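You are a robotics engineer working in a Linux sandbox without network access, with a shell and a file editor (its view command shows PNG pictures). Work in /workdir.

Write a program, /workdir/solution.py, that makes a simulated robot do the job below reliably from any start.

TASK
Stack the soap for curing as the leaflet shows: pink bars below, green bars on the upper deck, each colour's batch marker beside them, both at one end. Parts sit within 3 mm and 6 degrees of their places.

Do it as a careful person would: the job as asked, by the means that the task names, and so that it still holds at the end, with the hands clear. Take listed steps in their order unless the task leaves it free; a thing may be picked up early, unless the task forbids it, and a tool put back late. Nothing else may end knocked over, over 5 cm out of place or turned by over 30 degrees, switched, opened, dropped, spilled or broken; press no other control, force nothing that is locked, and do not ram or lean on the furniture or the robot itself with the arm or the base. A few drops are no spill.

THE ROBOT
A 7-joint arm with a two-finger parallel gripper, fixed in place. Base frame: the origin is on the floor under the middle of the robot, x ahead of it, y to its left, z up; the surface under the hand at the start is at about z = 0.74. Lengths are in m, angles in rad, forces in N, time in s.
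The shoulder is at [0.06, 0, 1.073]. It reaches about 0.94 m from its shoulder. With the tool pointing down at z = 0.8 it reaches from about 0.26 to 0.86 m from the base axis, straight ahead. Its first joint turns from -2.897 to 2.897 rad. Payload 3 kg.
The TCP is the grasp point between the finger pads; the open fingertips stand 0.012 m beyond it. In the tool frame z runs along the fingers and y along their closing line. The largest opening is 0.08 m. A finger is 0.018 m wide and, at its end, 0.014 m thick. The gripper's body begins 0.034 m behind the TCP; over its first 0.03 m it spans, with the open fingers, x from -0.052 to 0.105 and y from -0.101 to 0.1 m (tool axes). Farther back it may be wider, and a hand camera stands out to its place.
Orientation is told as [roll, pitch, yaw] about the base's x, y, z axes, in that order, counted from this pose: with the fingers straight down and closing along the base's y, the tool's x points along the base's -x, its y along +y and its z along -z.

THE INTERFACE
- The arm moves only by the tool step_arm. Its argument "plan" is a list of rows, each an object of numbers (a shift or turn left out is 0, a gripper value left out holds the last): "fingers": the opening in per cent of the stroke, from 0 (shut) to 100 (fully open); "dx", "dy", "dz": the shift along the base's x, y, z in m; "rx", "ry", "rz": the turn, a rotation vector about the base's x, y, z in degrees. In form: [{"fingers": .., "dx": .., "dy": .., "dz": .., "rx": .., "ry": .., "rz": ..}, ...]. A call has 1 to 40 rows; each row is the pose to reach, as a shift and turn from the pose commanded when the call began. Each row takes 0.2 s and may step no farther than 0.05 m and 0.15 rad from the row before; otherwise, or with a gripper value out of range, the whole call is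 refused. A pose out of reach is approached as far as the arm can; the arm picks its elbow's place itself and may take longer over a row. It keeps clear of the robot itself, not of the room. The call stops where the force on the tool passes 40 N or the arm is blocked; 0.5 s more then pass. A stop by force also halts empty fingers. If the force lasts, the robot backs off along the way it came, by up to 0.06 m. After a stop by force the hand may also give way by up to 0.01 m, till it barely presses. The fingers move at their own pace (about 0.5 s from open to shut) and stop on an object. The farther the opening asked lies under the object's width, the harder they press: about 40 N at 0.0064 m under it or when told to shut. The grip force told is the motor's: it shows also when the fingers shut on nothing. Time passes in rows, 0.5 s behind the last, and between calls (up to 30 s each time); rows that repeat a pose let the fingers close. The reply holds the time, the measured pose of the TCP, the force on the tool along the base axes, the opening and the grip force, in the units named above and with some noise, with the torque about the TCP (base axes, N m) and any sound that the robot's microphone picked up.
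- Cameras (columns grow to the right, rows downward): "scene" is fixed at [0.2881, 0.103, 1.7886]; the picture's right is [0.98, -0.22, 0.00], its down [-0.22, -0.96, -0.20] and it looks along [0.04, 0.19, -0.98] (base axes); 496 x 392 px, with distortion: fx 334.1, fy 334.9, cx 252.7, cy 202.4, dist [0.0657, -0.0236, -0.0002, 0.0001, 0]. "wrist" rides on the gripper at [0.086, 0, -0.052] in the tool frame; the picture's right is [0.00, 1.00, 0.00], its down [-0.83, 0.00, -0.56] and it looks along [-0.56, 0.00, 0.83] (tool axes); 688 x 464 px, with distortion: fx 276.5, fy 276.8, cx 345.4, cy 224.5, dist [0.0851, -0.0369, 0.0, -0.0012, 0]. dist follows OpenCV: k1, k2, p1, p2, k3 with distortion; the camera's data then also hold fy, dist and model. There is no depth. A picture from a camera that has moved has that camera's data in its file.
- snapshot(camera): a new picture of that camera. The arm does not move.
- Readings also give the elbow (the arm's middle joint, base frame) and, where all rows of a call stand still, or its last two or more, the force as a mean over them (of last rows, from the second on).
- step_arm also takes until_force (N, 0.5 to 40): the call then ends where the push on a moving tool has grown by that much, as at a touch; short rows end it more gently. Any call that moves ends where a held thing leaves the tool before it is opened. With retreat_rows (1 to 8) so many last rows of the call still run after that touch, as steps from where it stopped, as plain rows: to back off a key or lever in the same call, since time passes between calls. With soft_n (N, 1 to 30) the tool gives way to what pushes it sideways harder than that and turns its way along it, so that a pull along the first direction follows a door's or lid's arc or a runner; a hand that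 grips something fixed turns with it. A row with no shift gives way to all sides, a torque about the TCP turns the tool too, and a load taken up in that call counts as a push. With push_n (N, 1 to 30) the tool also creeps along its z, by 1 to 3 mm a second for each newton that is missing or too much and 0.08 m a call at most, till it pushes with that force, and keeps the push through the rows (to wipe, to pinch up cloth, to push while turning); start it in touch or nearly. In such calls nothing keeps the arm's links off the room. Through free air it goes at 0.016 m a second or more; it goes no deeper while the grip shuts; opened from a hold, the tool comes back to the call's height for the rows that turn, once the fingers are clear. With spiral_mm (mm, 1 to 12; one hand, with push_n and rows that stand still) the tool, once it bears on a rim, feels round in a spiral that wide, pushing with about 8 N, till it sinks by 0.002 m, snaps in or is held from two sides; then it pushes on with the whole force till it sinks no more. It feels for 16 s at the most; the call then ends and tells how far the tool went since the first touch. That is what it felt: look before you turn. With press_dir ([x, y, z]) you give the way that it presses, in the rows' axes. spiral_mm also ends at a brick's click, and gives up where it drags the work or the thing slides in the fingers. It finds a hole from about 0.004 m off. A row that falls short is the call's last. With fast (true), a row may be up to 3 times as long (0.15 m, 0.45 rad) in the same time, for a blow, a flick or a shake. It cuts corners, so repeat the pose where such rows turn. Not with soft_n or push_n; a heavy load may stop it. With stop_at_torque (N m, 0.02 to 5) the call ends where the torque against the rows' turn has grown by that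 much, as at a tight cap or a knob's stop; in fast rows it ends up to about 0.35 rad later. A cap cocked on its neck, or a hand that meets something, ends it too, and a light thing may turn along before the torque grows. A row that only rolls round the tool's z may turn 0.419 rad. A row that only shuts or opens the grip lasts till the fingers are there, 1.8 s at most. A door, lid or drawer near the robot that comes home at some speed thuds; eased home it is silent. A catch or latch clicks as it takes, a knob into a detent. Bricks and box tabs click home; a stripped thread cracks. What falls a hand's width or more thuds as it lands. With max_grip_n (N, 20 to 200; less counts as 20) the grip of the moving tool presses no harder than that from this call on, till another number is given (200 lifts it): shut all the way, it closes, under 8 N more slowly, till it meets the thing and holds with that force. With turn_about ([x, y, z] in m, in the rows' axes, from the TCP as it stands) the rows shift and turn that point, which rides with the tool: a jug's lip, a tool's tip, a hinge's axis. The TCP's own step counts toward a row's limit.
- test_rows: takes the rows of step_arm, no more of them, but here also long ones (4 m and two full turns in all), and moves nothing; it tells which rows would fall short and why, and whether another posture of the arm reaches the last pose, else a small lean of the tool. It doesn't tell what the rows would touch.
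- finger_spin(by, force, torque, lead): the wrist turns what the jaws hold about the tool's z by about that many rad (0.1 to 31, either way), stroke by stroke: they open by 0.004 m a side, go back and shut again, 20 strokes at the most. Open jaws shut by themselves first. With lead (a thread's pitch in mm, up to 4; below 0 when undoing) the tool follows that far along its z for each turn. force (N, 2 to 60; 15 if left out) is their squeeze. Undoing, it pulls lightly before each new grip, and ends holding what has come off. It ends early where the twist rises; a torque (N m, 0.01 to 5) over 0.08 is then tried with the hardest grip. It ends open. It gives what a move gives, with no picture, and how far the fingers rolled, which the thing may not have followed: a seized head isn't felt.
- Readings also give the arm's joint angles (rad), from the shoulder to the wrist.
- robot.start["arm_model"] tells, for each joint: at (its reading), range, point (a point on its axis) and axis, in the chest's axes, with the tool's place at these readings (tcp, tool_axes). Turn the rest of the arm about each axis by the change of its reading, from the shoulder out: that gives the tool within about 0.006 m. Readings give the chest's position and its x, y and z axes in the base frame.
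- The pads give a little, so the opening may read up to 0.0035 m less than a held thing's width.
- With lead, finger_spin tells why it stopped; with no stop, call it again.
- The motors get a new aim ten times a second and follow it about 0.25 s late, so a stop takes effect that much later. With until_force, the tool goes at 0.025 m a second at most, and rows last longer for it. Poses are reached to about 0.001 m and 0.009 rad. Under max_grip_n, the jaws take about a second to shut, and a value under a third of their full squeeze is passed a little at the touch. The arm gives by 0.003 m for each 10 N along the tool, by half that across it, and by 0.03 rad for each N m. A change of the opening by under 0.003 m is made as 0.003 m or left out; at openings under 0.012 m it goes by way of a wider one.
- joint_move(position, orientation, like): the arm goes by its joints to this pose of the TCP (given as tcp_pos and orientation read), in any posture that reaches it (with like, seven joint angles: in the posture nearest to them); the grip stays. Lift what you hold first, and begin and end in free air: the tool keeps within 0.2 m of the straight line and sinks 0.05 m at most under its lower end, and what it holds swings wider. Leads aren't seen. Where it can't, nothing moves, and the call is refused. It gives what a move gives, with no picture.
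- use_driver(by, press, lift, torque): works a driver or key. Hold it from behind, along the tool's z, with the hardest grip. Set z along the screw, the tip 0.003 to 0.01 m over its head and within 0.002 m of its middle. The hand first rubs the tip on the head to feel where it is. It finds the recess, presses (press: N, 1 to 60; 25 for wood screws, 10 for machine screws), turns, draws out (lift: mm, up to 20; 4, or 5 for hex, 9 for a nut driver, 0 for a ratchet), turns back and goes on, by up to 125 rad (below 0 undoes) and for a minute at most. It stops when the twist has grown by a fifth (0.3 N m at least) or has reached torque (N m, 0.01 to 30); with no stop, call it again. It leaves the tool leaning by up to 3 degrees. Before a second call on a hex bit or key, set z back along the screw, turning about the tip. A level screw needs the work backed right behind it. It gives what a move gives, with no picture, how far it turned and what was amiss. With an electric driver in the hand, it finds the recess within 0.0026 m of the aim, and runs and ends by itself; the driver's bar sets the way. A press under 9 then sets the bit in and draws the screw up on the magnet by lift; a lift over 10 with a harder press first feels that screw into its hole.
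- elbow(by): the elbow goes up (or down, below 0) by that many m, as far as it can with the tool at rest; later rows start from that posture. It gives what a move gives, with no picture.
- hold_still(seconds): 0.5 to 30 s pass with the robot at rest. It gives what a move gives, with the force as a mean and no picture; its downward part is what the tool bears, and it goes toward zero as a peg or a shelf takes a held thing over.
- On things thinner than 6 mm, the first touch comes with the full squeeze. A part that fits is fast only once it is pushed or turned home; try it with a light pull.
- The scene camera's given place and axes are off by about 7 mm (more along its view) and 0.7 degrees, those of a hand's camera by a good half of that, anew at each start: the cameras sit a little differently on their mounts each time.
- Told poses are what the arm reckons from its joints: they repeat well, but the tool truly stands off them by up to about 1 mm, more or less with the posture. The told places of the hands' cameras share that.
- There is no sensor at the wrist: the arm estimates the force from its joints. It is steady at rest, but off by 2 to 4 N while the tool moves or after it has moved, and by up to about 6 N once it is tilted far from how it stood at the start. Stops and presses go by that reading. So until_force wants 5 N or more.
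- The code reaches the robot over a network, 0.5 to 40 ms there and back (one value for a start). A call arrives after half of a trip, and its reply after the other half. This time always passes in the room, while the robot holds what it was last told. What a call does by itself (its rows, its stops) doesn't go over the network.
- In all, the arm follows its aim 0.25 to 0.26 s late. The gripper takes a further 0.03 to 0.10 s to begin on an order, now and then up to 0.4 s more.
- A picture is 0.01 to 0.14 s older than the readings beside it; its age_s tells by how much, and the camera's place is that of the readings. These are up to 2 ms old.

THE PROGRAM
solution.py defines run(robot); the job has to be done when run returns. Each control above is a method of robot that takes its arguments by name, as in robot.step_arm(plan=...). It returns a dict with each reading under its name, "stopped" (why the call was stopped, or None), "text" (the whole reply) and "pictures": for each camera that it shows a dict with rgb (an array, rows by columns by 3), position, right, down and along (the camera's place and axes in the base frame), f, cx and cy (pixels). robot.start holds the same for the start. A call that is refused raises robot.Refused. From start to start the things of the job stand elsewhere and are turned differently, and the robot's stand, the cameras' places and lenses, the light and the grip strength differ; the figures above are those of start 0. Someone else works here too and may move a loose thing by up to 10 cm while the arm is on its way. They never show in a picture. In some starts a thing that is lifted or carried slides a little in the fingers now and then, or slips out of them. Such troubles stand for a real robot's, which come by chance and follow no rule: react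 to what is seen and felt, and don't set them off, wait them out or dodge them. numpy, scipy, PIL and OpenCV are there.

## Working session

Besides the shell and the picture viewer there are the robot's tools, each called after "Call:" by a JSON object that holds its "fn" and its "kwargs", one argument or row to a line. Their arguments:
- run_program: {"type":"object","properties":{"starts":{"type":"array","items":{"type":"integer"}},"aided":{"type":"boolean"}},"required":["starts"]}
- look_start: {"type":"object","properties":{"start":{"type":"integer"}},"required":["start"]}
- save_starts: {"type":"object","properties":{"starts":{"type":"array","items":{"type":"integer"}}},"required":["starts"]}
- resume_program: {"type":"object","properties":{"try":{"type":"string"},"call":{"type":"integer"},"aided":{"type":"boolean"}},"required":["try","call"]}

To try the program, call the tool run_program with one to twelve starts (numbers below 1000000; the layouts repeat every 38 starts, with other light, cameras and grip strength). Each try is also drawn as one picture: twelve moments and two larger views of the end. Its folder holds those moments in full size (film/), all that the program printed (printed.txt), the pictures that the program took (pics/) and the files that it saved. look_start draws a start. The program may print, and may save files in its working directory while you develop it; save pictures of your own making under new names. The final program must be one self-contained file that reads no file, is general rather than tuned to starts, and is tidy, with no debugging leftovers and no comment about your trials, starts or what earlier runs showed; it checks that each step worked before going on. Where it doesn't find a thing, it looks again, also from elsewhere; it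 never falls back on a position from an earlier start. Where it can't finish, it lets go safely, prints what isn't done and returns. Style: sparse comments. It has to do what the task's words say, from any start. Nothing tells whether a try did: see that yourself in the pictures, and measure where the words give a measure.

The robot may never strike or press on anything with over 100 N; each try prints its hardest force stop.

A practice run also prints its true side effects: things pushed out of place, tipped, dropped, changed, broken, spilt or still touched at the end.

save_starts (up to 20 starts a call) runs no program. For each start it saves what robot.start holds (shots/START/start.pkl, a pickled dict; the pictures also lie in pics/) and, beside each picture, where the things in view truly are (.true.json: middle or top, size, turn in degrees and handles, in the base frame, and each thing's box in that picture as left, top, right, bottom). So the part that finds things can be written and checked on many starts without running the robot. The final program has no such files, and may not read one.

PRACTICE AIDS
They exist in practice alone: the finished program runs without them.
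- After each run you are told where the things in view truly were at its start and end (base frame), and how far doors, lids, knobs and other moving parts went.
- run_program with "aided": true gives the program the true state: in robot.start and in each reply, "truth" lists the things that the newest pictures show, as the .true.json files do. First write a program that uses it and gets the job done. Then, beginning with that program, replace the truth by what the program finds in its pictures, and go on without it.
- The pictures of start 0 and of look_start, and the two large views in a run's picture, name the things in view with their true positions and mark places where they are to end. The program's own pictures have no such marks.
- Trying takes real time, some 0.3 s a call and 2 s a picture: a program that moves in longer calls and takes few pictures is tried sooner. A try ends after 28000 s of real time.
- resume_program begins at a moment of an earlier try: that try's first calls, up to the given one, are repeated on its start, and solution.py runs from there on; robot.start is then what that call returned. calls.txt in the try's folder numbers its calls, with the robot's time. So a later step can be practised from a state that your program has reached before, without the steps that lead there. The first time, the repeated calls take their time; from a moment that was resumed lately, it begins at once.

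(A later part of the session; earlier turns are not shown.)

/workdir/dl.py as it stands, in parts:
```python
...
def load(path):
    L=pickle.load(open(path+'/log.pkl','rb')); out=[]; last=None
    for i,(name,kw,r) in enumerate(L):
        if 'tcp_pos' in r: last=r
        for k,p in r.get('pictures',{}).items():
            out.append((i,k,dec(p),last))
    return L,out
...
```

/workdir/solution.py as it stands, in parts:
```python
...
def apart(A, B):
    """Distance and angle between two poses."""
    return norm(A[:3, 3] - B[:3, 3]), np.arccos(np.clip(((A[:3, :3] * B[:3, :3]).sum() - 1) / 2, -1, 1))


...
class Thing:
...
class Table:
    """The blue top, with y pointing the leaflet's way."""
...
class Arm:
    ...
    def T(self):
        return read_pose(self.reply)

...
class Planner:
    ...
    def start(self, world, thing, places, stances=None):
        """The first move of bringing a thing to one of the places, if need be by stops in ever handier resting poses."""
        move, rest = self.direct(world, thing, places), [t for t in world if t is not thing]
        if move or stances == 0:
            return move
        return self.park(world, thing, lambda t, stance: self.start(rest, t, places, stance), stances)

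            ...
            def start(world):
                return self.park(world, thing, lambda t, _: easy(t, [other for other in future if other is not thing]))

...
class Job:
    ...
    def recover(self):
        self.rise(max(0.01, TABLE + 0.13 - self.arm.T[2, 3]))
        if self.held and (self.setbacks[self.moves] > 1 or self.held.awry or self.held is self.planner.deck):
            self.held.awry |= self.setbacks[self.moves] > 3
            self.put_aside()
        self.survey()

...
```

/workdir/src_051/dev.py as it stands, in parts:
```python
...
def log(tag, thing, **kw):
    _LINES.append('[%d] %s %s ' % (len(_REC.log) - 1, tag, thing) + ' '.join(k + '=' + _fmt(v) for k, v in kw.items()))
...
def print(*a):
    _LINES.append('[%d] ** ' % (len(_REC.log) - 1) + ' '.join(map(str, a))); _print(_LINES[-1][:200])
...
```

```bash
cd /workdir && diff -r src_051 src; cat src/dev.py; cat build.sh; cat final.py
```

```text
diff -r src_051/a_base.py src/a_base.py
270c270
<         return self.kind == "bar" and abs(self.T[2, 0]) > 0.99
---
>         return self.kind in ("bar", "marker") and abs(self.T[2, 0]) > 0.99
diff -r src_051/d_plan.py src/d_plan.py
20c20,21
< Grasp = namedtuple("Grasp", "before span after width cost")
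---
> # A grasp with a `face` (1 or -1) is loose: it is only fit for shifting a marker that lies with that face up.
> Grasp = namedtuple("Grasp", "before span after width cost face", defaults=[0])
103a105,118
> def loose_grasps():
>     """Ways of pinching a lying marker by its corners, for where the hand can't line up with it."""
>     found, shape = [], SHAPES["marker"]
>     for over, twist, z in itertools.product((0, np.pi), either(12, 24, 36, 48, 60, 75), (0.0165, 0.0185)):
>         rest = RESTS["marker"][1][0] @ turn(z=over)
>         middle = apply(rest, (0, 0, 0.036 if abs(twist) < 55 else 0.030))
>         for yaw, pitch in itertools.product((twist, twist + 180), either(0, 8, 16, 24, 31, 38)):
>             T = inv(rest) @ shift(*middle[:2], z) @ turn(z=yaw * DEG) @ DOWN @ turn(y=pitch * DEG)
>             span = 2 * abs(apply(inv(T), shape.cloud)[:, 1]).max()
>             found.append(Grasp(T, span, T, span, 2 + abs(twist) / 40 + 100 * z, np.sign(rest[2, 0])))
>     return found
> 
> 
> LOOSE = loose_grasps()
106c121,124
< SQUARE_TOOLS = {kind: np.array([g.before for g in ways]) for kind, ways in SQUARE.items()}
---
> 
> 
> def firm_or_loose(thing):
>     return SQUARE[thing.kind] + (LOOSE if thing.kind == "marker" and thing.flat else [])
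122,123c140,141
< def tips_over(cloud, R):
<     """Poses of the turned tool for drawing a flat-topped cloud along x, with their costs."""
---
> def tips_over(corners, top, R):
>     """Poses of the turned tool for drawing a slab with these corners along x, with their costs."""
127c145,146
<         yield shift(*(cloud.max(0) * (x, y, 1) + (0, 0, RUN_UP) - lowest)) @ R, abs(x - 0.35) + abs(y)
---
>         spot = corners.mean(0)[:2] + np.ptp(corners, axis=0)[:2] * (x, y) / 2
>         yield shift(*((*spot, top + RUN_UP) - lowest)) @ R, abs(x - 0.35) + abs(y)
214c233
<         ways, best = [holding] if holding else (GRASPS if standing else SQUARE)[thing.kind], None
---
>         ways, best = [holding] if holding else GRASPS[thing.kind] if standing else firm_or_loose(thing), None
224a244,245
>             if grasp.face:
>                 costs[grasp.face * goals[:, 2, 0] < 0.98] = np.inf
236c257,258
<         ways, tools = SQUARE[thing.kind], thing.T @ SQUARE_TOOLS[thing.kind]
---
>         ways = firm_or_loose(thing)
>         tools = thing.T @ np.array([g.before for g in ways])
264c286
<         """Tool poses with the shut fingertips just behind a thing, or just over a bar that lies flat, the handiest first."""
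---
>         """Tool poses with the shut fingertips just behind a thing, or just over one that lies flat, the handiest first."""
267c289
<         overlap = 0.005 if thing.kind == "bar" else 0.008
---
>         slab, overlap = apply(inv(frame) @ thing.T, thing.shape.solids[0].corners), 0.005 if thing.kind == "bar" else 0.008
270c292
<             for T, cost in tips_over(cloud, R) if thing.flat else tips_behind(cloud, R, yaw, overlap):
---
>             for T, cost in tips_over(slab, cloud[:, 2].max(), R) if thing.flat else tips_behind(cloud, R, yaw, overlap):
diff -r src_051/f_job.py src/f_job.py
298c298
<         if abs(self.arm.width - grasp.width) > 0.004:
---
>         if not (0.03 if grasp.face else grasp.width - 0.004) <= self.arm.width <= grasp.width + 0.004:
302a303
>         thing.awry |= bool(grasp.face)


# ---- development wrapper
import pickle as _pk, time as _tm
_LINES = []
DROP = {}
def _fmt(v):
    if isinstance(v, (float, np.floating)): return '%.2f' % v
    if isinstance(v, tuple) and len(v) == 2 and isinstance(v[0], float): return '%.1fmm/%.1f°' % (1000 * v[0], v[1] / DEG)
    if isinstance(v, (list, np.ndarray)): return '(' + ' '.join('%.1f' % x for x in v) + ')'
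    return str(v)
def log(tag, thing, **kw):
    _LINES.append('[%d] %s %s ' % (len(_REC.log) - 1, tag, thing) + ' '.join(k + '=' + _fmt(v) for k, v in kw.items()))
_print = print
def print(*a):
    _LINES.append('[%d] ** ' % (len(_REC.log) - 1) + ' '.join(map(str, a))); _print(_LINES[-1][:200])
class _Rec:
    def __init__(s, robot):
        s._r = robot; s.start = robot.start; s.Refused = robot.Refused; s.log = [('start', {}, s._slim(robot.start))]; s.job = None
    def _slim(s, r):
        r = dict(r); r['pictures'] = {k: {a: (cv2.imencode('.png', b)[1] if a == 'rgb' else b) for a, b in p.items()} for k, p in r.get('pictures', {}).items()}
        return r
    def _drop(s, kw):
        j, plan = s.job, kw['plan']
        if 'rng' not in s.__dict__: s.rng = np.random.default_rng(int(1e4 * abs(s.start['pictures']['wrist']['f'])))
        if not j.held or len(plan) < 6 or 'until_force' in kw or s.rng.random() > DROP.get(j.held.kind, 0): return None
        k = s.rng.integers(1, len(plan) - 1); rows = [dict(r) for r in plan[:k + 2]]
        for r in rows[k:]: r['fingers'] = min(100, (j.arm.width + 0.004) / 0.0008)
        r = s._r.step_arm(plan=rows); print('DROP', j.held, 'row', k, 'of', len(plan), np.round(r['tcp_pos'], 3))
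        s._r.hold_still(seconds=0.5)
        r = s._r.step_arm(plan=[{'fingers': 0}]); r['stopped'] = 'the held thing left the tool' if r['width'] < 0.005 else 'dev'
        return r
    def __getattr__(s, name):
        def call(**kw):
            r = s._drop(kw) if name == 'step_arm' and DROP else None
            r = r or getattr(s._r, name)(**kw); s.log.append((name, kw, s._slim(r))); j = s.job
            if name == 'snapshot' and j:
                s.log[-1][2]['state'] = dict(things=[(t.kind, t.colour, t.T.copy(), t.done) for t in j.things], moves=j.moves, held=j.things.index(j.held) if j.held else None,
                                             fix=j.fix, cast=j.cast, table=j.planner.table.T if j.planner else None)
            if r.get('stopped') and 'as much as was asked' not in r['stopped']: print('STOP', r['stopped'])
            for k in r:
                if 'sound' in k or 'hear' in k: _LINES.append('[%d] SOUND %s' % (len(s.log) - 1, r[k]))
            return r
        return call
_init = Job.__init__
def _new_init(self, robot):
    _init(self, robot); robot.job = self
Job.__init__ = _new_init
_run = run
def run(robot):
    global _REC
    _REC = rec = _Rec(robot); t0 = _tm.time()
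    try: _run(rec)
    finally:
        _pk.dump(rec.log, open('log.pkl', 'wb')); open('log.txt', 'w').write('\n'.join(_LINES) + '\n')
        _print('%d calls, %d pictures, %.0f s, cpu %.0f s' % (len(rec.log), sum(e[0] == 'snapshot' for e in rec.log), _tm.time() - t0, _tm.process_time()))
MISLEAD = 0
_next = Job.next_move
def _new_next(self):
    move = _next(self)
    if not MISLEAD or self.held or isinstance(move, Push) or self.setbacks[self.moves]: return move
    if 'rng' not in self.__dict__: self.rng = np.random.default_rng(int(1e4 * self.start_view.f[0])); self.misled = 0
    if self.misled >= 4 or self.rng.random() > (MISLEAD if move.thing.kind in ('marker', 'deck') else MISLEAD / 2): return move
    t = move.thing; group = [t]
    if t.place: return move
    if t.kind == 'post':
        h = min((o for o in self.things if o.kind == 'holder'), key=lambda o: norm(o.centre - t.centre))
        group = [h] + [o for o in self.things if o.kind == 'post' and not o.place and norm((o.centre - h.centre)[:2]) < 0.06]
    old = [o.T for o in group]
    for _ in range(25):
        a, r = self.rng.uniform(0, 6.28), self.rng.uniform(0.02, 0.1); c = group[0].centre
        D = shift(r * np.cos(a), r * np.sin(a)) @ shift(*c) @ turn(z=self.rng.normal(0, 0.2)) @ shift(*-c)
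        for o, T in zip(group, old): o.T = D @ T
        if all(self.planner.table.holds(o.cloud, 0.01).all() and all(p.distance(o.cloud).min() > 0.008 for p in self.things if p not in group) for o in group):
            other = self.planner.direct(self.things, t, [move.place])
            if other:
                self.misled += 1; print('MISLED', t, np.round(1000 * r)); return other
    for o, T in zip(group, old): o.T = T
    return move
Job.next_move = _new_next
cd /workdir/src; cat a_base.py b_find.py b_fit.py b_detect.py c_arm.py d_plan.py e_order.py f_job.py dev.py > ../solution.py; cd ..; python -c "import ast;ast.parse(open('solution.py').read())"; python -m pyflakes solution.py 2>/dev/null | head
# the deliverable: the sources without the development wrapper and its log calls
import ast,re
s=''.join(open(f'src/{n}.py').read() for n in 'a_base b_find b_fit b_detect c_arm d_plan e_order f_job'.split())
s=s.replace('                if attempt:\n                    log("offer"','                log("offer"')
s=''.join(l for l in s.splitlines(True) if not re.match(r'\s*log\("',l))
for old,new in [('        off = inv(T) @ self.arm.T\n',''),('touched = self.arm.move','self.arm.move'),('    first = tries[0]\n',''),('    score, support, d = max(tries','    _, support, d = max(tries')]:
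    assert s.count(old)==1,old
    s=s.replace(old,new)
ast.parse(s); open('solution.py','w').write(s)
```

```bash
cd /workdir && sed -n 1,479p src/f_job.py
```

```text
# ---------------------------------------------------------------- the job

PARTS = ([("bar", "pink"), ("bar", "green")] * 6 + [("marker", "pink"), ("marker", "green")]
         + [("post", "brown")] * 4 + [("holder", "wood")] * 2 + [("base", "wood"), ("deck", "wood")])
# A spot to look at (from the middle of the base's foot), the way to face in degrees, and the camera's height over it.
TABLE_VIEWS = [((-0.17, -0.13, 0), 90, 0.34), ((-0.31, -0.06, 0), 70, 0.34), ((-0.30, 0.11, 0), 90, 0.34),
               ((-0.02, -0.06, 0), 15, 0.27), ((0.02, -0.08, 0), 175, 0.27),
               ((0.30, 0.11, 0), 90, 0.34), ((0.31, -0.06, 0), 110, 0.34), ((0.17, -0.13, 0), 90, 0.34)]
STACK_VIEWS = [((0.08, -0.02, 0.14), 90, 0.22), ((-0.08, -0.02, 0.14), 90, 0.22)]
SEATED = 0.003
# A bar sits in its slot, or rides with one end on a rail.
SEATS = [(0, 0.008 * s, 0.004 * abs(s), 0.09 * s, 0, 0) for s in (0, -1, 1)]
# Where a thing is tried next when it misses its hole.
PROBES = 0.0025 * np.array([(0, 0), (0, 0), (1, 0), (-1, 0), (0, 1), (0, -1), (2, 0), (-2, 0)])


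class Job:
    def __init__(self, robot):
        self.robot, self.arm = robot, Arm(robot)
        self.kinematics = self.arm.kinematics
        picture = robot.start["pictures"]["wrist"]
        self.cast, self.fix = colour_cast(picture), np.eye(4)
        self.start_view = View(picture, self.cast, tool=self.arm.T, opening=self.arm.width)
        self.mount = inv(self.arm.T) @ self.start_view.told
        self.things, self.planner = [], None
        self.held = self.grasp = self.gripped = self.in_hand = None
        self.begun, self.moves = False, 0
        self.setbacks, self.alarms, self.redone = Counter(), Counter(), Counter()

    # -- looking

    def look(self):
        if self.held:
            self.held.T = self.arm.T @ self.in_hand
        picture = self.robot.snapshot(camera="wrist")["pictures"]["wrist"]
        return View(picture, self.cast, self.fix, self.arm.T, self.arm.width)

    def others(self, *things):
        return [t for t in self.things if t not in things]

    def uncovered(self):
        return [t for t in self.others(self.held) if t.kind != "leaflet" and not self.planner.covered(t)]

    def viewpoint(self, spot, yaw, height, pitch):
        """The tool pose at which the hand camera has a spot in the middle of its picture."""
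        R = turn(z=yaw) @ turn(y=pitch) @ DOWN
        camera = R @ self.mount
        return shift(*(spot + camera[:3, 2] * height / camera[2, 2] - camera[:3, 3])) @ R

    def find_table(self):
        """Finds the racks, the leaflet and the table from high above."""
        picture = self.robot.start["pictures"]["scene"]
        scene = View(picture, colour_cast(picture))
        centre = table_centre([scene, self.start_view])
        self.arm.move(at_height(self.arm.T, max(1.13, self.arm.T[2, 3])))
        for swing in (0, 0.25, -0.25, 0.6, -0.6):
            ahead = self.arm.T[:3, 3] if centre is None else centre
            yaw = self.kinematics.bearing(shift(*ahead)) + swing
            away = turn(z=yaw)[:3, 0]
            far = np.clip(norm((ahead - self.kinematics.shoulder)[:2]), 0.5, 0.7)
            spot = np.append((self.kinematics.shoulder + far * away)[:2], TABLE)
            self.arm.move(self.viewpoint(spot, yaw, 0.5, 12 * DEG), rest=1)
            view = self.look()
            racks = find_racks(view, spot, away)
            leaflet = racks and find_leaflet([view, scene], racks[0])
            if leaflet:
                self.things = [*racks, leaflet]
                self.planner = Planner(self.things, Table([view, scene], leaflet), self.kinematics)
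                return view
        raise Failure("the rack and the leaflet aren't in sight")

    def visit(self, spot, yaw, height, pitches):
        """A picture of a spot from about this side and height, in a list that is empty if the hand can't go there."""
        self.keep_posture()
        space = self.planner.space(self.things, self.held)
        for rise, pitch in itertools.product((0, 0.06, 0.12), pitches):
            T = self.viewpoint(spot, yaw, height + rise, pitch * DEG)
            if space.reaches(T) and space.gaps(T, hand_boxes(0.08)).min() > 0.02 and (rows := self.route(T, 0.08)):
                self.follow(rows, 0.08, OUT_OF_REACH)
                view = self.look()
                if self.held:
                    view.hide(self.held)
                return [view]
        return []

    def tour(self, stations, swing=0):
        """Pictures from the stations, turned round their spots by `swing` degrees."""
        base = self.planner.base.T @ shift(z=-BASE_HEIGHT)
        # A lost thing may lie on top of the others.
        lowest = max(t.cloud[:, 2].max() for t in self.things if t.kind != "leaflet") + 0.16 - TABLE
        views = []
        for spot, yaw, height in stations:
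            facing = heading(base) + (yaw + swing) * DEG
            views += self.visit(apply(base, spot), facing, max(height, lowest - spot[2]), (12, 0, -12, -24))
        return views

    def circle(self, thing):
        """Pictures of a thing from close by, from all sides."""
        middle = self.kinematics.bearing(thing.T)
        yaws = sorted(middle + wrap(heading(thing.T) + a * DEG - middle) for a in (0, 90, 180, 270))
        return [view for yaw in yaws for view in self.visit(thing.centre, yaw, 0.19, (0, -12, 12, -24, 24))]

    def examine(self, thing, views):
        close = self.circle(thing)
        self.things.remove(thing)
        views, others = close + views * (len(close) < 3), self.others(self.held)
        for found in search(views, [thing.sort], others, self.planner.table, (2,)):
            if found.kind == "bar":
                found.T = right_way_up(found, views, others)
            log("examined", found, n=len(close), at=1000 * found.centre, z=found.T[2, :3])
            found.strayed = self.begun
            self.things.append(found)
            self.planner.claim(found)

    def find_anew(self, thing):
        self.examine(thing, [])
        if self.lost():
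            raise Setback(f"the {thing} has gone astray")

    def first_survey(self):
        views, racks = [self.find_table()], self.things[:2]
        for swing in (0, 25, -25):
            views += self.tour(TABLE_VIEWS, swing)
            fix = calibrate(views, racks)
            if fix is not None:
                self.fix = fix
                leaflet = self.things[2]
                leaflet.T = (find_leaflet(views, racks[0]) or leaflet).T
                self.planner.table = Table(views, leaflet)
                return self.take_stock(views) or self.survey()
        raise Failure("the holes of the rack can't be made out")

    def survey(self):
        for swing in (0, 25, -25):
            if self.take_stock(self.tour(TABLE_VIEWS + STACK_VIEWS * self.planner.deck.done, swing)):
                return
        raise Failure("can't find the " + ", ".join(label(*sort) for sort in self.lost()))

    def lost(self):
        return list((Counter(PARTS) - Counter(t.sort for t in self.things)).elements())

    def measure(self, thing, views):
        """A copy of a standing or lying thing, fitted to the pictures, and its support by them."""
        found, others = thing.at(thing.T), self.others(thing, self.held)
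        if thing.kind == "bar" and thing.done:
            return found, refit(found, views, others, ON_TABLE, SEATS, thing.T)
        return found, fit(found, views, others, ON_TABLE)

    def take_stock(self, views):
        """Brings the known things up to date and searches for the rest. Returns whether all are known."""
        for thing in self.uncovered():
            trial, support = self.measure(thing, views)
            fill, seen = filling(trial, views, self.others(thing, self.held))
            log("stock", thing, sup=support, fill=fill, seen=seen, moved=apart(trial.T, thing.T))
            if seen < 0.6:
                continue
            distance, angle = apart(trial.T, thing.T)
            settled = thing.place or any(t.place and t.place.support is thing for t in self.things)
            unmoved = settled or support > max(0.35, 1.05 - fill) and distance < 0.002 and angle < 2 * DEG
            displaced = support > 0.5 and (distance > 0.005 or angle > 6 * DEG and thing.kind != "post")
            if fill < 0.4 or not unmoved and not sure(thing, support):
                self.things.remove(thing)
            elif displaced or not settled and thing is not self.planner.base:
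                thing.T, thing.place = trial.T, None
                self.settle(thing)
        doubtful = []
        for thing, plain in search(views, self.lost(), self.others(self.held), self.planner.table).items():
            if thing.kind in ("base", "deck"):
                self.find_again(thing)
            else:
                self.things.append(thing)
                doubtful += [thing] * (not plain or self.begun)
        for thing in doubtful:
            self.examine(thing, views)
        return not self.lost()

    def find_again(self, found):
        rack = getattr(self.planner, found.kind)
        turned = found.T @ turn(z=np.pi)
        rack.T, rack.place = min(found.T, turned, key=lambda T: apart(T, rack.T)[1]), None
        self.things.insert(0, rack)
        self.settle(rack)

    def check(self, view, spot):
        """Makes sure that the things round a spot are where they are thought to be, and no others."""
        if self.alarms[self.moves] >= 2:
            return
        for thing in self.uncovered():
            if norm(thing.centre - spot) < 0.15 + thing.shape.radius:
                others = self.others(thing)
                fill, seen = filling(thing, [view], others)
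                if seen > 0.4 and fill < 0.25 and fit(thing.at(thing.T), [view], others, SNUG, (0.002, 0.001)) < 0.4:
                    self.alarms[self.moves] += 1
                    raise Setback(f"the {thing} isn't where it was")
        if stray_area(view, self.things, spot) > 2.5e-4:
            self.alarms[self.moves] += 1
            raise Setback("something new is in the way")

    def locate(self, thing, view, margin):
        """Measures a thing's pose anew and takes it over if it fits better by the margin; what stands on it moves along."""
        same, moved, others = thing.at(thing.T), thing.at(thing.T), self.others(thing)
        kept = fit(same, [view], others, SNUG, (0.002, 0.001))
        best = refit(moved, [view], others, ON_TABLE, NUDGES)
        log("locate", thing, kept=kept, best=best, moved=apart(moved.T, thing.T))
        if max(kept, best) < (0.42 if thing.kind in ("marker", "post") else 0.3) - 0.05 * self.setbacks[self.moves]:
            raise Setback(f"the {thing} isn't where it was")
        if best > kept + margin:
            thing.T = moved.T
            self.settle(thing)

    def settle(self, support):
        for thing in self.things:
            if thing.place and thing.place.support is support:
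                thing.T = support.T @ thing.pose
                self.settle(thing)

    def watch_load(self):
        view, thing = self.look(), self.held
        thing.T, plain = find_slide(thing.at(view.tool @ self.gripped), view)
        self.in_hand, thing.awry = inv(view.tool) @ thing.T, not plain
        return view

    # -- moving

    def route(self, T, opening, low=False):
        space = self.planner.space(self.things, self.held)
        if not self.held:
            return space.route(self.arm.aim, T, max(opening, self.arm.width))
        carry = self.arm.aim, T, self.arm.width, (self.held.shape, self.in_hand)
        return low and space.low_route(*carry) or space.route(*carry)

    def follow(self, rows, opening=None, harmless=None):
        stopped = self.arm.follow(rows, None if self.held else opening)
        self.mind_load()
        if stopped not in (None, harmless):
            raise Setback(f"the arm stopped: {stopped}")

    def mind_load(self):
        if self.held and (self.arm.width < 0.006 or "left the tool" in (self.arm.reply["stopped"] or "")):
            thing, self.held = self.held, None
            self.things.remove(thing)
            raise Setback(f"the {thing} slipped out")

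    def keep_posture(self):
        """Keeps the elbow up. A cramped wrist or a wound upper arm is set right high over the table."""
        if self.arm.cramped:
            log("right", None, q=self.arm.reply["joint angles"])
            self.follow(self.kinematics.righting(self.arm.reply["joint angles"]), harmless=OUT_OF_REACH)
            log("righted", None, q=self.arm.reply["joint angles"])
        self.arm.lift_elbow()
        if self.arm.wound and not self.held:
            joints = np.array([self.kinematics.bearing(self.planner.table.T), -0.25, 0, 2.1, 0, 1.29, 0])
            rows = self.route(self.kinematics.forward(joints)[0], 0.08)
            log("unwind", None, rows=len(rows or ()), q=self.arm.reply["joint angles"])
            if rows and not self.arm.follow(rows):
                self.arm.take_posture(joints)
                log("unwound", None, q=self.arm.reply["joint angles"])

    def travel(self, T, opening=None):
        for low in (True, False):
            self.keep_posture()
            rows = self.route(T, opening, low)
            log("travel", self.held, rows=len(rows or ()), top=1000 * max(P[2, 3] for P in rows or [T]))
            stopped = rows and self.arm.follow(rows, None if self.held else opening)
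            self.mind_load()
            if not (stopped and self.arm.cramped):
                break
        distance, angle = apart(self.arm.T, T)
        if stopped or distance > 0.006 or angle > 0.04:
            self.planner.barred.append(T)
            raise Setback(f"the arm doesn't get there: {stopped or 'no free way'}")
        self.arm.lift_elbow()

    def rise(self, height):
        self.follow(self.kinematics.between(self.arm.aim, backed(self.arm.aim, height), 0.015), harmless=OUT_OF_REACH)

    def pick(self, move):
        thing, grasp = move.thing, move.grasp
        planned = thing.T @ grasp.before
        opening = self.planner.space(self.things, thing).rate(planned, grasp.span, thing)[1]
        hover = np.clip(thing.cloud[:, 2].max() + 0.045 - planned[2, 3], max(0.05, TABLE + 0.095 - planned[2, 3]), 0.08)
        self.travel(backed(planned, hover), opening)
        view = self.look()
        self.check(view, thing.centre)
        self.locate(thing, view, -0.05)
        T = thing.T @ grasp.before
        if apart(T, planned)[0] > 0.003 and not self.planner.space(self.things, thing).allows(move):
            raise Setback(f"the {thing} has shifted")
        if self.arm.move(backed(T, hover - 0.005), T, rest=1, until_force=10):
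            self.planner.barred.append(T)
            self.rise(0.06)
            raise Setback(f"the hand met something on its way down to the {thing}")
        self.arm.grip(0)
        off = inv(self.arm.T) @ T
        log("grip", thing, width=1000 * self.arm.width, off=1000 * off[:3, 3], r=rotvec(off) / DEG, lean=np.arccos(-T[2, 2]) / DEG, at=1000 * grasp.after[:3, 3])
        if not (0.03 if grasp.face else grasp.width - 0.004) <= self.arm.width <= grasp.width + 0.004:
            self.arm.grip(opening)
            self.rise(0.06)
            raise Setback(f"the grip on the {thing} failed")
        self.held, self.grasp, thing.place = thing, grasp, None
        thing.awry |= bool(grasp.face)
        self.gripped = self.in_hand = shift(off[0, 3], 0, off[2, 3]) @ inv(grasp.after)
        self.rise(0.025)

    def push(self, move):
        thing = move.thing
        self.travel(backed(thing.T @ move.tool, 0.06), 0)
        view = self.look()
        self.check(view, thing.centre)
        T = thing.T @ move.tool
        if self.arm.move(backed(T, 0.04), T, rest=1, until_force=7):
            self.planner.barred.append(T)
            self.rise(0.06)
            raise Setback(f"the hand met something on its way down to the {thing}")
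        if thing.flat:
            rows = [T] * 6 + self.kinematics.between(T, shift(*move.way) @ T, 0.014)
            self.arm.follow(rows, push_n=8, press_dir=[0, 0, -1])
            self.arm.aim = self.arm.T
        else:
            self.arm.move(shift(*move.way) @ T, until_force=10)
            self.arm.move(shift(*(-RUN_UP * move.way / norm(move.way))) @ self.arm.aim)
        before, thing.T = thing.T, shift(*(self.arm.T - T)[:2, 3]) @ thing.T
        log("pushed", thing, way=1000 * move.way, at=1000 * thing.centre)
        self.rise(0.06)
        self.find_anew(thing)
        if self.things[-1].distance(thing.at(before).cloud).max() < 0.004:
            self.planner.barred.append(T)
            raise Setback(f"the {thing} doesn't give way")
        self.moves += 1

    def lower(self, move, offset):
        """Lowers the held thing till it touches, giving way sideways in a hole. Returns how far it is from its seat."""
        depth = move.place.depth
        T = shift(*apply(turn(z=heading(self.arm.aim)), (*offset, 0))) @ move.goal @ inv(self.in_hand)
        above, lowest = shift(z=depth + 0.005) @ T, min(T[2, 3], (move.goal @ self.grasp.after)[2, 3]) - 0.004
        if move.thing.awry:
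            above, lowest = at_height(T, max(above[2, 3], self.arm.aim[2, 3])), lowest - 0.004
        self.follow(self.kinematics.between(self.arm.aim, above, 0.01) + [above])
        off = inv(T) @ self.arm.T
        # A touch at speed would swivel a marker in the fingers.
        short, stride = np.inf, 0.0015 if move.thing.kind == "marker" else 0.0025 if move.thing.awry else 0.045
        for force in (8, 12, 12):
            touched = self.arm.move(at_height(T, lowest), stride=stride, until_force=force)
            self.mind_load()
            before, short = short, self.arm.T[2, 3] - T[2, 3]
            log("down", move.thing, off=1000 * off[:3, 3], r=rotvec(off) / DEG, touched=bool(touched), short=1000 * short, f=self.arm.reply["force"])
            if not 0.002 < short < min(depth - 0.001, before - 0.0006):
                break
            T = shift(*np.clip(2e-4 * np.array(self.arm.reply["force"][:2]), -0.002, 0.002)) @ at_height(self.arm.T, T[2, 3])
        if abs(short) > 0.002 and depth:
            self.watch_load()
        return (self.arm.T @ self.in_hand)[2, 3] - move.goal[2, 3]

    def put(self, move):
        thing, place, planned = move.thing, move.place, self.in_hand
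        self.travel(shift(z=place.depth + 0.032) @ move.goal @ inv(planned))
        view = None if thing.awry else self.watch_load()
        if not thing.awry:
            self.check(view, place.point)
            in_sight = place.depth and filling(place.support, [view], self.others(place.support))[1] > 0.12
            if in_sight and thing.kind != "deck":
                self.locate(place.support, view, 0.08)
        space = self.planner.space(self.things, thing)
        for count, offset in enumerate(PROBES, 1):
            opening = space.room(move.goal @ inv(self.in_hand), self.grasp.width, thing.at(move.goal), 0.001)[1]
            turned = apart(planned, self.in_hand)[1] > 12 * DEG
            if opening is None or turned or thing.awry and place.depth and thing.kind == "bar":
                raise Misfit(f"the {thing} has turned in the fingers")
            short = self.lower(move, offset)
            if short < SEATED or not place.depth:
                break
            self.rise(0.006)
            if thing.awry and count > 1 or count == len(PROBES):
                self.rise(0.02)
                thing.awry |= self.setbacks[self.moves] > 0
                raise (Misfit if thing.awry else Setback)(f"the {thing} doesn't go in")
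        self.arm.grip(opening)
        thing.T, thing.place, thing.pose, self.held = move.goal, place, move.pose, None
        self.moves += 1
        self.rise(0.05)
        if not place.depth and thing.kind != "deck" and (thing.awry or abs(short) > SEATED or thing.kind != "bar"):
            return self.find_anew(thing)
        thing.awry = False
        self.inspect(thing)

    def inspect(self, thing):
        """Looks at a thing that was just put down; if it is off its place, it will be taken up again."""
        views, pegged = [self.look()], thing.kind in ("marker", "post")
        found, support = self.measure(thing, views)
        if support < (0.63 if pegged else 0.5 if thing.kind == "bar" else 0.3):
            found, support = self.measure(thing, self.circle(thing) or views)
        distance, angle = apart(found.T, thing.T)
        log("put", thing, sup=support, d=1000 * (inv(thing.T) @ found.T)[:3, 3], r=rotvec(inv(thing.T) @ found.T) / DEG)
        if support < (0.45 if pegged else 0.3) or distance > 0.007:
            self.things.remove(thing)
            raise Setback(f"the {thing} doesn't stand as it should")
        crooked = distance > 0.0027 and thing.kind == "bar" or angle > 3.5 * DEG and thing.kind == "marker"
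        redo = crooked and self.redone[thing] < 2
        if not thing.done or redo and self.planner.direct(self.others(thing), found, [thing.place]):
            self.redone[thing] += thing.done
            thing.T, thing.place = found.T, None

    def holding(self):
        return self.held and self.grasp._replace(after=inv(self.in_hand))

    def put_aside(self):
        self.put(self.planner.aside(self.held, self.holding()))

    def recover(self):
        self.rise(max(0.01, TABLE + 0.13 - self.arm.T[2, 3]))
        if self.held and (self.setbacks[self.moves] > 1 or self.held.awry or self.held is self.planner.deck):
            self.held.awry |= self.setbacks[self.moves] > 3
            self.put_aside()
        self.survey()

    def let_go(self):
        """Puts down what the hand holds, on a spare place or else right below."""
        try:
            if self.held:
                self.put_aside()
        except (Failure, Setback):
            if self.held:
                self.arm.move(at_height(self.arm.aim, TABLE + 0.013), until_force=8)
                self.arm.grip(self.arm.width + 0.006)
                self.arm.move(shift(z=0.08) @ self.arm.aim)

    def next_move(self):
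        try:
            return self.planner.next_move(self.held, self.holding())
        except Failure:
            if not self.planner.barred:
                raise
            self.planner.barred.clear()
            return self.next_move()

    def work(self):
        unsure = False
        while self.moves < 70 and self.setbacks[self.moves] < 7:
            try:
                if not self.begun:
                    self.first_survey()
                elif unsure:
                    self.recover()
                self.begun, unsure = True, False
                if not any(self.planner.missing()):
                    for view in self.tour(STACK_VIEWS):
                        self.check(view, self.planner.deck.centre)
                    return
                move = self.next_move()
                if isinstance(move, Push):
                    self.push(move)
                    continue
                log("MOVE", move.thing, cost=move.cost, to=move.place.wants or getattr(move.place.support, "kind", "table"))
                if not self.held:
                    self.pick(move)
                self.put(move)
            except Setback as setback:
                print(f"Setback: {setback}.")
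                self.setbacks[self.moves] += 1
                unsure = unsure or not isinstance(setback, Misfit) or self.setbacks[self.moves] > 3
        raise Failure("there were too many setbacks")

    def undone(self):
        if self.planner is None:
            return "the whole stack"
        counts = Counter(label(*place.wants) for places in self.planner.missing() for place in places)
        return ", ".join(f"{count} x {part}" for part, count in counts.items()) or "the last check"


def run(robot):
    job = Job(robot)
    try:
        job.work()
        print("The stack is complete.")
    except Exception as error:
        job.let_go()
        print(f"Stopped: {error}. Not done: {job.undone()}.")
```

```bash
cd /workdir && sed -n 195,208p runs/055_start441/calls.txt | cut -c1-200; echo; sed -n 128,142p runs/055_start462/calls.txt | cut -c1-200; cat runs/055_start441/printed.txt | head -20; cat runs/055_start462/printed.txt | head; grep -n "MOVE green marker" runs/043_start403/log.txt;  grep -n "MOVE pink marker" runs/046_start424/log.txt; cat t52.py
```

```text
195 317.3 s step_arm
196 318.7 s step_arm
197 319.6 s step_arm
198 320.4 s elbow
199 322.4 s step_arm
200 323.6 s step_arm
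201 324.4 s elbow
202 328.8 s step_arm
203 328.8 s snapshot
204 330.4 s step_arm
205 330.4 s snapshot
206 332.0 s step_arm
207 332.0 s snapshot
208 335.5 s step_arm

128 224.2 s step_arm
129 225.5 s step_arm
130 226.5 s elbow
131 226.5 s snapshot
132 229.5 s step_arm
133 230.6 s step_arm
134 231.8 s step_arm
135 233.3 s step_arm
136 234.4 s elbow
137 239.0 s step_arm
138 242.3 s step_arm
139 242.3 s snapshot
140 244.1 s step_arm
141 244.1 s snapshot
142 246.2 s step_arm
Setback: the green marker slipped out.
Setback: the green bar slipped out.
Stopped: there is no room or reach for moving the green marker. Not done: 1 x green marker.
Setback: the pink marker slipped out.
Stopped: there is no room or reach for moving the pink marker. Not done: 1 x pink marker, 4 x post, 1 x deck, 1 x green marker, 6 x green bar.
118:[200] MOVE green marker cost=0.48 to=('marker', 'green')
278:[323] MOVE pink marker cost=7.48 to=deck
287:[338] MOVE pink marker cost=1.24 to=('marker', 'pink')
from sim import *
import phys
from rl import states
def revive(run,k=None):
    L,S=states(run); k=k or max(S); s=S[k][0]['state']; W=[Thing(*t[:3]) for t in s['things']]; table=Table.__new__(Table); table.T=s['table']
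    A=shift(*apply(table.T,(0,-0.1,0.33)))@turn(z=heading(table.T)+np.pi/2)@DOWN
    j=Dry(W,table,L[0][2],A)
    for t,e in zip(W,s['things']):
        if e[3]: t.place,t.pose=min(((p,q) for ps in j.planner.steps for p in ps if p.wants==t.sort for q in p.poses),key=lambda a:sum(apart(a[0].support.T@a[1],t.T)*np.array([1,0.01])))
        t.strayed=not t.upright
    return j
if __name__=='__main__':
  for run in sys.argv[1:]:
    j=revive(run); G['print']=lambda *a:j.out.append('!'+a[0][:30]); t0=time.time()
    try: j.work()
    except Failure as e: j.out.append('FAIL '+str(e))
    print(run,time.time()-t0,' '.join(j.out))
```

```bash
cd /workdir && export OMP_NUM_THREADS=1 && cat > mkres2.py <<'EOF'
import sys,pickle,subprocess,numpy as np
def plain(o):
    if isinstance(o,np.ndarray): return o.tolist()
    if isinstance(o,np.generic): return o.item()
    if isinstance(o,dict): return {a:plain(b) for a,b in o.items()}
    if isinstance(o,(list,tuple)): return [plain(b) for b in o]
    return o
C={}
for clock,cal,lay,call,col in [(322,'057_start441','043_start403',200,'green'),(233,'057_start462','046_start424',323,'pink')]:
    L=pickle.load(open(f'runs/{cal}/log.pkl','rb')); c=[e[2]['state'] for e in L if 'state' in e[2]][-1]
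    st={a:b for a,b in L[0][2].items() if a!='text'}; st['pictures']={'wrist':dict(st['pictures']['wrist'])}; st['pictures']['wrist']['rgb']=None
    M=pickle.load(open(f'runs/{lay}/log.pkl','rb')); s=dict([e[2]['state'] for i,e in enumerate(M) if i>call and 'state' in e[2]][0])
    s['fix'],s['cast']=c['fix'],c['cast']; s['things']=[t for t in s['things'] if t[:2]!=('marker',col)]; s['col']=col
    print(lay,[(t[0],t[1],t[3]) for t in s['things'] if t[3]], np.round(1000*(np.array(c['things'][0][2])-s['things'][0][2])[:3,3],1), c['things'][0][0], s['things'][0][0], np.round(c['fix'][:3,3]*1000,1))
    C[clock]=plain(s),plain(st)
subprocess.run(['sh','build.sh'])
open('solution.py','a').write(f'''
_C={C!r}
_run2=run
def run(robot):
    global _S,_ST
    _S,_ST=_C[min(_C,key=lambda c:abs(c-robot.start['clock']))]
    class P:
        Refused=robot.Refused; start=_ST
        def __getattr__(s,n): return getattr(robot,n)
    _ST['pictures']['wrist']['rgb']=np.zeros((464,688,3),np.uint8)
    _run2(P())
def _first(self):
    self.arm.reply=self.robot.hold_still(seconds=0.5); self.arm.aim=self.arm.T
    self.cast,self.fix=np.float32(_S['cast']),np.array(_S['fix']); self.things+=[Thing(k,c,np.array(T)) for k,c,T,_ in _S['things']]
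    table=Table.__new__(Table); table.T=np.array(_S['table']); self.planner=Planner(self.things,table,self.kinematics)
    for t,e in zip(self.things,_S['things']):
        if e[3]: t.place,t.pose=min(((p,q) for ps in self.planner.steps for p in ps if p.wants==t.sort for q in p.poses),key=lambda a:sum(apart(a[0].support.T@a[1],t.T)*np.array([1,0.01])))
    self.begun=True
    self.recover()
    for t in self.things: t.strayed=not t.upright
Job.first_survey=_first
_n2=Job.next_move
def _n3(self):
    if any(t.sort==('marker',_S['col']) and t.done for t in self.things): raise RuntimeError('marker seated')
    return _n2(self)
Job.next_move=_n3
''')
EOF
python mkres2.py
```

```text
043_start403 [('deck', 'wood', True), ('post', 'brown', True), ('bar', 'pink', True), ('bar', 'pink', True), ('post', 'brown', True), ('post', 'brown', True), ('post', 'brown', True), ('bar', 'pink', True), ('bar', 'pink', True), ('bar', 'pink', True), ('bar', 'pink', True), ('marker', 'pink', True)] [-0.   0.5  0. ] base base [ 1.3  2.2 -0.5]
046_start424 [('bar', 'pink', True), ('bar', 'pink', True), ('bar', 'pink', True), ('bar', 'pink', True), ('bar', 'pink', True), ('bar', 'pink', True)] [ 0.4 -1.5  0. ] base base [ 5.4 -1.2 10.7]
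```

Call:
{"fn": "resume_program", "kwargs": {
  "try": "055_start462",
  "call": 135
}}

```text
start 462: the program ran to its end; ended at 312 s after 33 calls; force stops 0; side effects: cs marker0 on the floor; picture: runs/058_start462/film.png
truly, at the start (base frame, m): rack base middle [0.504, 0.511, 0.754], turned -50.0 degrees; upper deck middle [0.36, 0.369, 0.749], turned -53.0 degrees; rack post middle [0.366, 0.694, 0.804], turned 45.0 degrees; rack post middle [0.332, 0.728, 0.804], turned 45.0 degrees; rack post middle [0.687, 0.372, 0.804], turned 45.0 degrees; rack post middle [0.721, 0.339, 0.804], turned 45.0 degrees; pink soap bar middle [0.194, 0.499, 0.773], turned 42.0 degrees; pink soap bar middle [0.118, 0.613, 0.773], turned 26.0 degrees; pink soap bar middle [0.542, 0.159, 0.773], turned 38.0 degrees; pink soap bar middle [0.236, 0.652, 0.773], turned 29.0 degrees; pink soap bar middle [0.619, 0.309, 0.773], turned 50.0 degrees; pink soap bar middle [0.703, 0.208, 0.773], turned 52.0 degrees; pink batch marker middle [0.372, 0.822, 0.765], turned -90.0 degrees; green soap bar middle [0.158, 0.567, 0.773], turned 39.0 degrees; green soap bar middle [0.483, 0.193, 0.773], turned 50.0 degrees; green soap bar middle [0.605, 0.115, 0.773], turned -90.0 degrees
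truly, at the end (base frame, m): rack base middle [0.504, 0.511, 0.754], turned -50.0 degrees; upper deck middle [0.36, 0.369, 0.749], turned -53.0 degrees; rack post middle [0.366, 0.694, 0.804], turned 45.0 degrees; rack post middle [0.265, 0.493, 0.806], turned 21.0 degrees; rack post middle [0.687, 0.372, 0.804], turned 45.0 degrees; rack post middle [0.721, 0.339, 0.804], turned 45.0 degrees; pink soap bar middle [0.519, 0.492, 0.793], turned 40.0 degrees; pink soap bar middle [0.431, 0.6, 0.793], turned 40.0 degrees; pink soap bar middle [0.548, 0.458, 0.793], turned 40.0 degrees; pink soap bar middle [0.462, 0.563, 0.793], turned 40.0 degrees; pink soap bar middle [0.579, 0.421, 0.793], turned 40.0 degrees; pink soap bar middle [0.49, 0.529, 0.793], turned 39.0 degrees; pink batch marker middle [0.0, 1.292, 0.008], turned 114.0 degrees; green soap bar middle [0.158, 0.567, 0.773], turned 39.0 degrees; green soap bar middle [0.483, 0.193, 0.773], turned 50.0 degrees; green soap bar middle [0.605, 0.115, 0.773], turned -90.0 degrees
[33] ** Stopped: setting an array element with a sequence. The requested array has an inhomogeneous shape after 2 dimensions. The detected shape was (1056, 6) + inhomogeneous part.. Not done: 1 x pink
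34 calls, 12 pictures, 98 s, cpu 27 s
```

Call:
{"fn": "resume_program", "kwargs": {
  "try": "055_start441",
  "call": 201
}}

```text
start 441: the program ran to its end; ended at 383 s after 34 calls; force stops 0; side effects: none; picture: runs/059_start441/film.png
truly, at the start (base frame, m): rack base middle [0.532, -0.083, 0.754], turned -85.0 degrees; upper deck middle [0.371, -0.1, 0.749], turned -90.0 degrees; rack post middle [0.599, 0.132, 0.804], turned 0.0 degrees; rack post middle [0.599, 0.18, 0.804], turned 0.0 degrees; rack post middle [0.599, -0.322, 0.804], turned 0.0 degrees; rack post middle [0.599, -0.37, 0.804], turned 0.0 degrees; pink soap bar middle [0.333, 0.123, 0.773], turned -15.0 degrees; pink soap bar middle [0.35, 0.255, 0.773], turned 17.0 degrees; pink soap bar middle [0.38, -0.382, 0.773], turned 3.0 degrees; pink soap bar middle [0.5, 0.177, 0.773], turned 12.0 degrees; pink soap bar middle [0.516, -0.311, 0.773], turned -14.0 degrees; pink soap bar middle [0.47, -0.435, 0.773], turned -13.0 degrees; pink batch marker middle [0.663, 0.236, 0.765], turned -7.0 degrees; green soap bar middle [0.364, 0.188, 0.773], turned 0.0 degrees; green soap bar middle [0.396, -0.307, 0.773], turned -1.0 degrees; green soap bar middle [0.361, -0.434, 0.773], turned -5.0 degrees
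truly, at the end (base frame, m): rack base middle [0.532, -0.083, 0.754], turned -85.0 degrees; upper deck middle [0.532, -0.083, 0.872], turned -85.0 degrees; rack post middle [0.558, 0.077, 0.815], turned -60.0 degrees; rack post middle [0.478, 0.07, 0.815], turned -21.0 degrees; rack post middle [0.585, -0.236, 0.816], turned 35.0 degrees; rack post middle [0.505, -0.243, 0.816], turned 9.0 degrees; pink soap bar middle [0.534, -0.108, 0.793], turned 5.0 degrees; pink soap bar middle [0.521, 0.032, 0.793], turned 5.0 degrees; pink soap bar middle [0.541, -0.199, 0.793], turned 5.0 degrees; pink soap bar middle [0.538, -0.152, 0.793], turned 5.0 degrees; pink batch marker middle [0.546, -0.24, 0.78], turned -176.0 degrees; green soap bar middle [0.364, 0.188, 0.773], turned 0.0 degrees; green soap bar middle [0.396, -0.307, 0.773], turned -1.0 degrees; green soap bar middle [0.361, -0.434, 0.773], turned -5.0 degrees; green soap bar middle [0.473, 0.145, 0.773], turned 0.0 degrees; green soap bar middle [0.466, 0.231, 0.773], turned 179.0 degrees
[34] ** Stopped: setting an array element with a sequence. The requested array has an inhomogeneous shape after 2 dimensions. The detected shape was (1056, 6) + inhomogeneous part.. Not done: 1 x gree
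35 calls, 13 pictures, 78 s, cpu 16 s
```

```bash
cd /workdir; ls -t runs | head -3; for r in $(ls -t runs | head -2); do grep -v "stock\|travel\|SOUND" runs/$r/log.txt | cut -c1-190; echo; done
```

```text
059_start441
058_start462
057_start462
[26] offer green marker at=(370.8 169.9 765.5) z=(0.0 0.0 -1.0) score=0.81 sup=0.16 fill=0.70 seen=4.10
[26] offer green marker at=(460.6 128.0 765.5) z=(0.0 0.0 -1.0) score=0.77 sup=0.08 fill=0.69 seen=6.61
[26] offer green marker at=(466.6 127.4 762.0) z=(0.0 1.0 0.0) score=0.68 sup=0.15 fill=0.72 seen=5.53
[26] offer green marker at=(436.7 126.6 762.0) z=(0.0 1.0 0.0) score=0.67 sup=0.15 fill=0.67 seen=6.72
[26] offer green marker at=(383.4 -291.3 765.5) z=(0.0 0.0 1.0) score=0.66 sup=0.25 fill=0.79 seen=5.01
[26] offer green marker at=(379.9 -321.9 765.5) z=(0.0 0.0 -1.0) score=0.66 sup=0.10 fill=0.77 seen=0.99
[26] offer green marker at=(753.2 -412.1 748.3) z=(-1.0 0.0 -0.1) score=0.64 sup=0.78 fill=0.75 seen=4.44
[26] offer green marker at=(378.4 -289.4 762.0) z=(0.0 1.0 0.0) score=0.64 sup=0.07 fill=0.61 seen=5.29
[26] offer green marker at=(457.6 158.5 765.5) z=(0.0 0.0 1.0) score=0.62 sup=0.14 fill=0.91 seen=1.87
[26] offer green marker at=(382.5 171.3 765.5) z=(0.0 0.0 1.0) score=0.61 sup=0.16 fill=0.74 seen=4.02
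[26] offer green marker at=(742.3 -432.7 748.3) z=(-1.0 0.0 -0.1) score=0.53 sup=0.46 fill=0.77 seen=4.69
[26] offer green marker at=(731.5 -407.8 748.3) z=(-1.0 0.0 -0.1) score=0.49 sup=0.22 fill=0.74 seen=4.43
[34] ** Stopped: setting an array element with a sequence. The requested array has an inhomogeneous shape after 2 dimensions. The detected shape was (1056, 6) + inhomogeneous part.. Not done

[21] offer pink marker at=(547.3 603.3 765.5) z=(0.0 0.0 -1.0) score=0.54 sup=0.16 fill=0.58 seen=3.05
[21] offer pink marker at=(596.3 556.5 765.5) z=(0.0 0.0 -1.0) score=0.54 sup=0.14 fill=0.52 seen=4.01
[21] offer pink marker at=(634.5 520.3 765.5) z=(0.0 0.0 -1.0) score=0.53 sup=0.04 fill=0.47 seen=4.23
[21] offer pink marker at=(547.3 603.3 765.5) z=(0.0 0.0 -1.0) score=0.54 sup=0.16 fill=0.58 seen=3.05
[21] offer pink marker at=(596.3 556.5 765.5) z=(0.0 0.0 -1.0) score=0.54 sup=0.14 fill=0.52 seen=4.01
[21] offer pink marker at=(634.5 520.3 765.5) z=(0.0 0.0 -1.0) score=0.53 sup=0.04 fill=0.47 seen=4.23
[21] offer pink marker at=(547.3 603.3 765.5) z=(0.0 0.0 -1.0) score=0.54 sup=0.16 fill=0.58 seen=3.05
[21] offer pink marker at=(596.3 556.5 765.5) z=(0.0 0.0 -1.0) score=0.54 sup=0.14 fill=0.52 seen=4.01
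[21] offer pink marker at=(634.5 520.3 765.5) z=(0.0 0.0 -1.0) score=0.53 sup=0.04 fill=0.47 seen=4.23
[33] ** Stopped: setting an array element with a sequence. The requested array has an inhomogeneous shape after 2 dimensions. The detected shape was (1056, 6) + inhomogeneous part.. Not done
```

```bash
cd /workdir && grep -n "LOOSE" src/*.py; grep -v "stock\|offer\|SOUND" runs/058_start462/log.txt | cut -c1-190 | head -30; grep SOUND runs/058_start462/log.txt; ls runs/058_start462 runs/055_start462; cat runs/058_start462/calls.txt | tail -42 | tr '\n' ';'
```

```text
src/b_detect.py:162:            fit(thing, views, known, LOOSE, (0.008, 0.004))
src/b_detect.py:164:            refit(thing, views, known, LOOSE, [k * along for k in (0, -1, 1)], thing.T @ shift(*thing.shape.centre))
src/b_fit.py:7:LOOSE = (0.01, 0.01, 0.01, 0.2, 0.2, 0.2)
src/d_plan.py:118:LOOSE = loose_grasps()
src/d_plan.py:124:    return SQUARE[thing.kind] + (LOOSE if thing.kind == "marker" and thing.flat else [])
[33] ** Stopped: setting an array element with a sequence. The requested array has an inhomogeneous shape after 2 dimensions. The detected shape was (1056, 6) + inhomogeneous part.. Not done
[4] SOUND thud, thud, thud
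runs/055_start462:
calls.txt
film
film.png
pics
printed.txt
solution.py

runs/058_start462:
calls.txt
film
film.png
log.pkl
log.txt
pics
printed.txt
solution.py
127 219.6 s step_arm;128 224.2 s step_arm;129 225.5 s step_arm;130 226.5 s elbow;131 226.5 s snapshot;132 229.5 s step_arm;133 230.6 s step_arm;134 231.6 s step_arm;135 233.1 s step_arm;136 234.2 s hold_still;137 234.9 s step_arm;138 236.0 s elbow;139 240.6 s step_arm;140 243.7 s step_arm;141 243.7 s snapshot;142 246.1 s step_arm;143 246.1 s snapshot;144 248.9 s step_arm;145 249.0 s snapshot;146 252.6 s step_arm;147 252.6 s snapshot;148 257.4 s step_arm;149 258.5 s step_arm;150 258.5 s snapshot;151 262.4 s step_arm;152 262.4 s snapshot;153 264.3 s step_arm;154 264.3 s snapshot;155 266.0 s step_arm;156 266.0 s snapshot;157 290.2 s step_arm;158 293.9 s step_arm;159 294.0 s snapshot;160 294.9 s elbow;161 299.6 s step_arm;162 303.8 s step_arm;163 303.8 s snapshot;164 304.8 s elbow;165 308.2 s step_arm;166 308.2 s snapshot;167 311.6 s step_arm;168 311.7 s snapshot;
```

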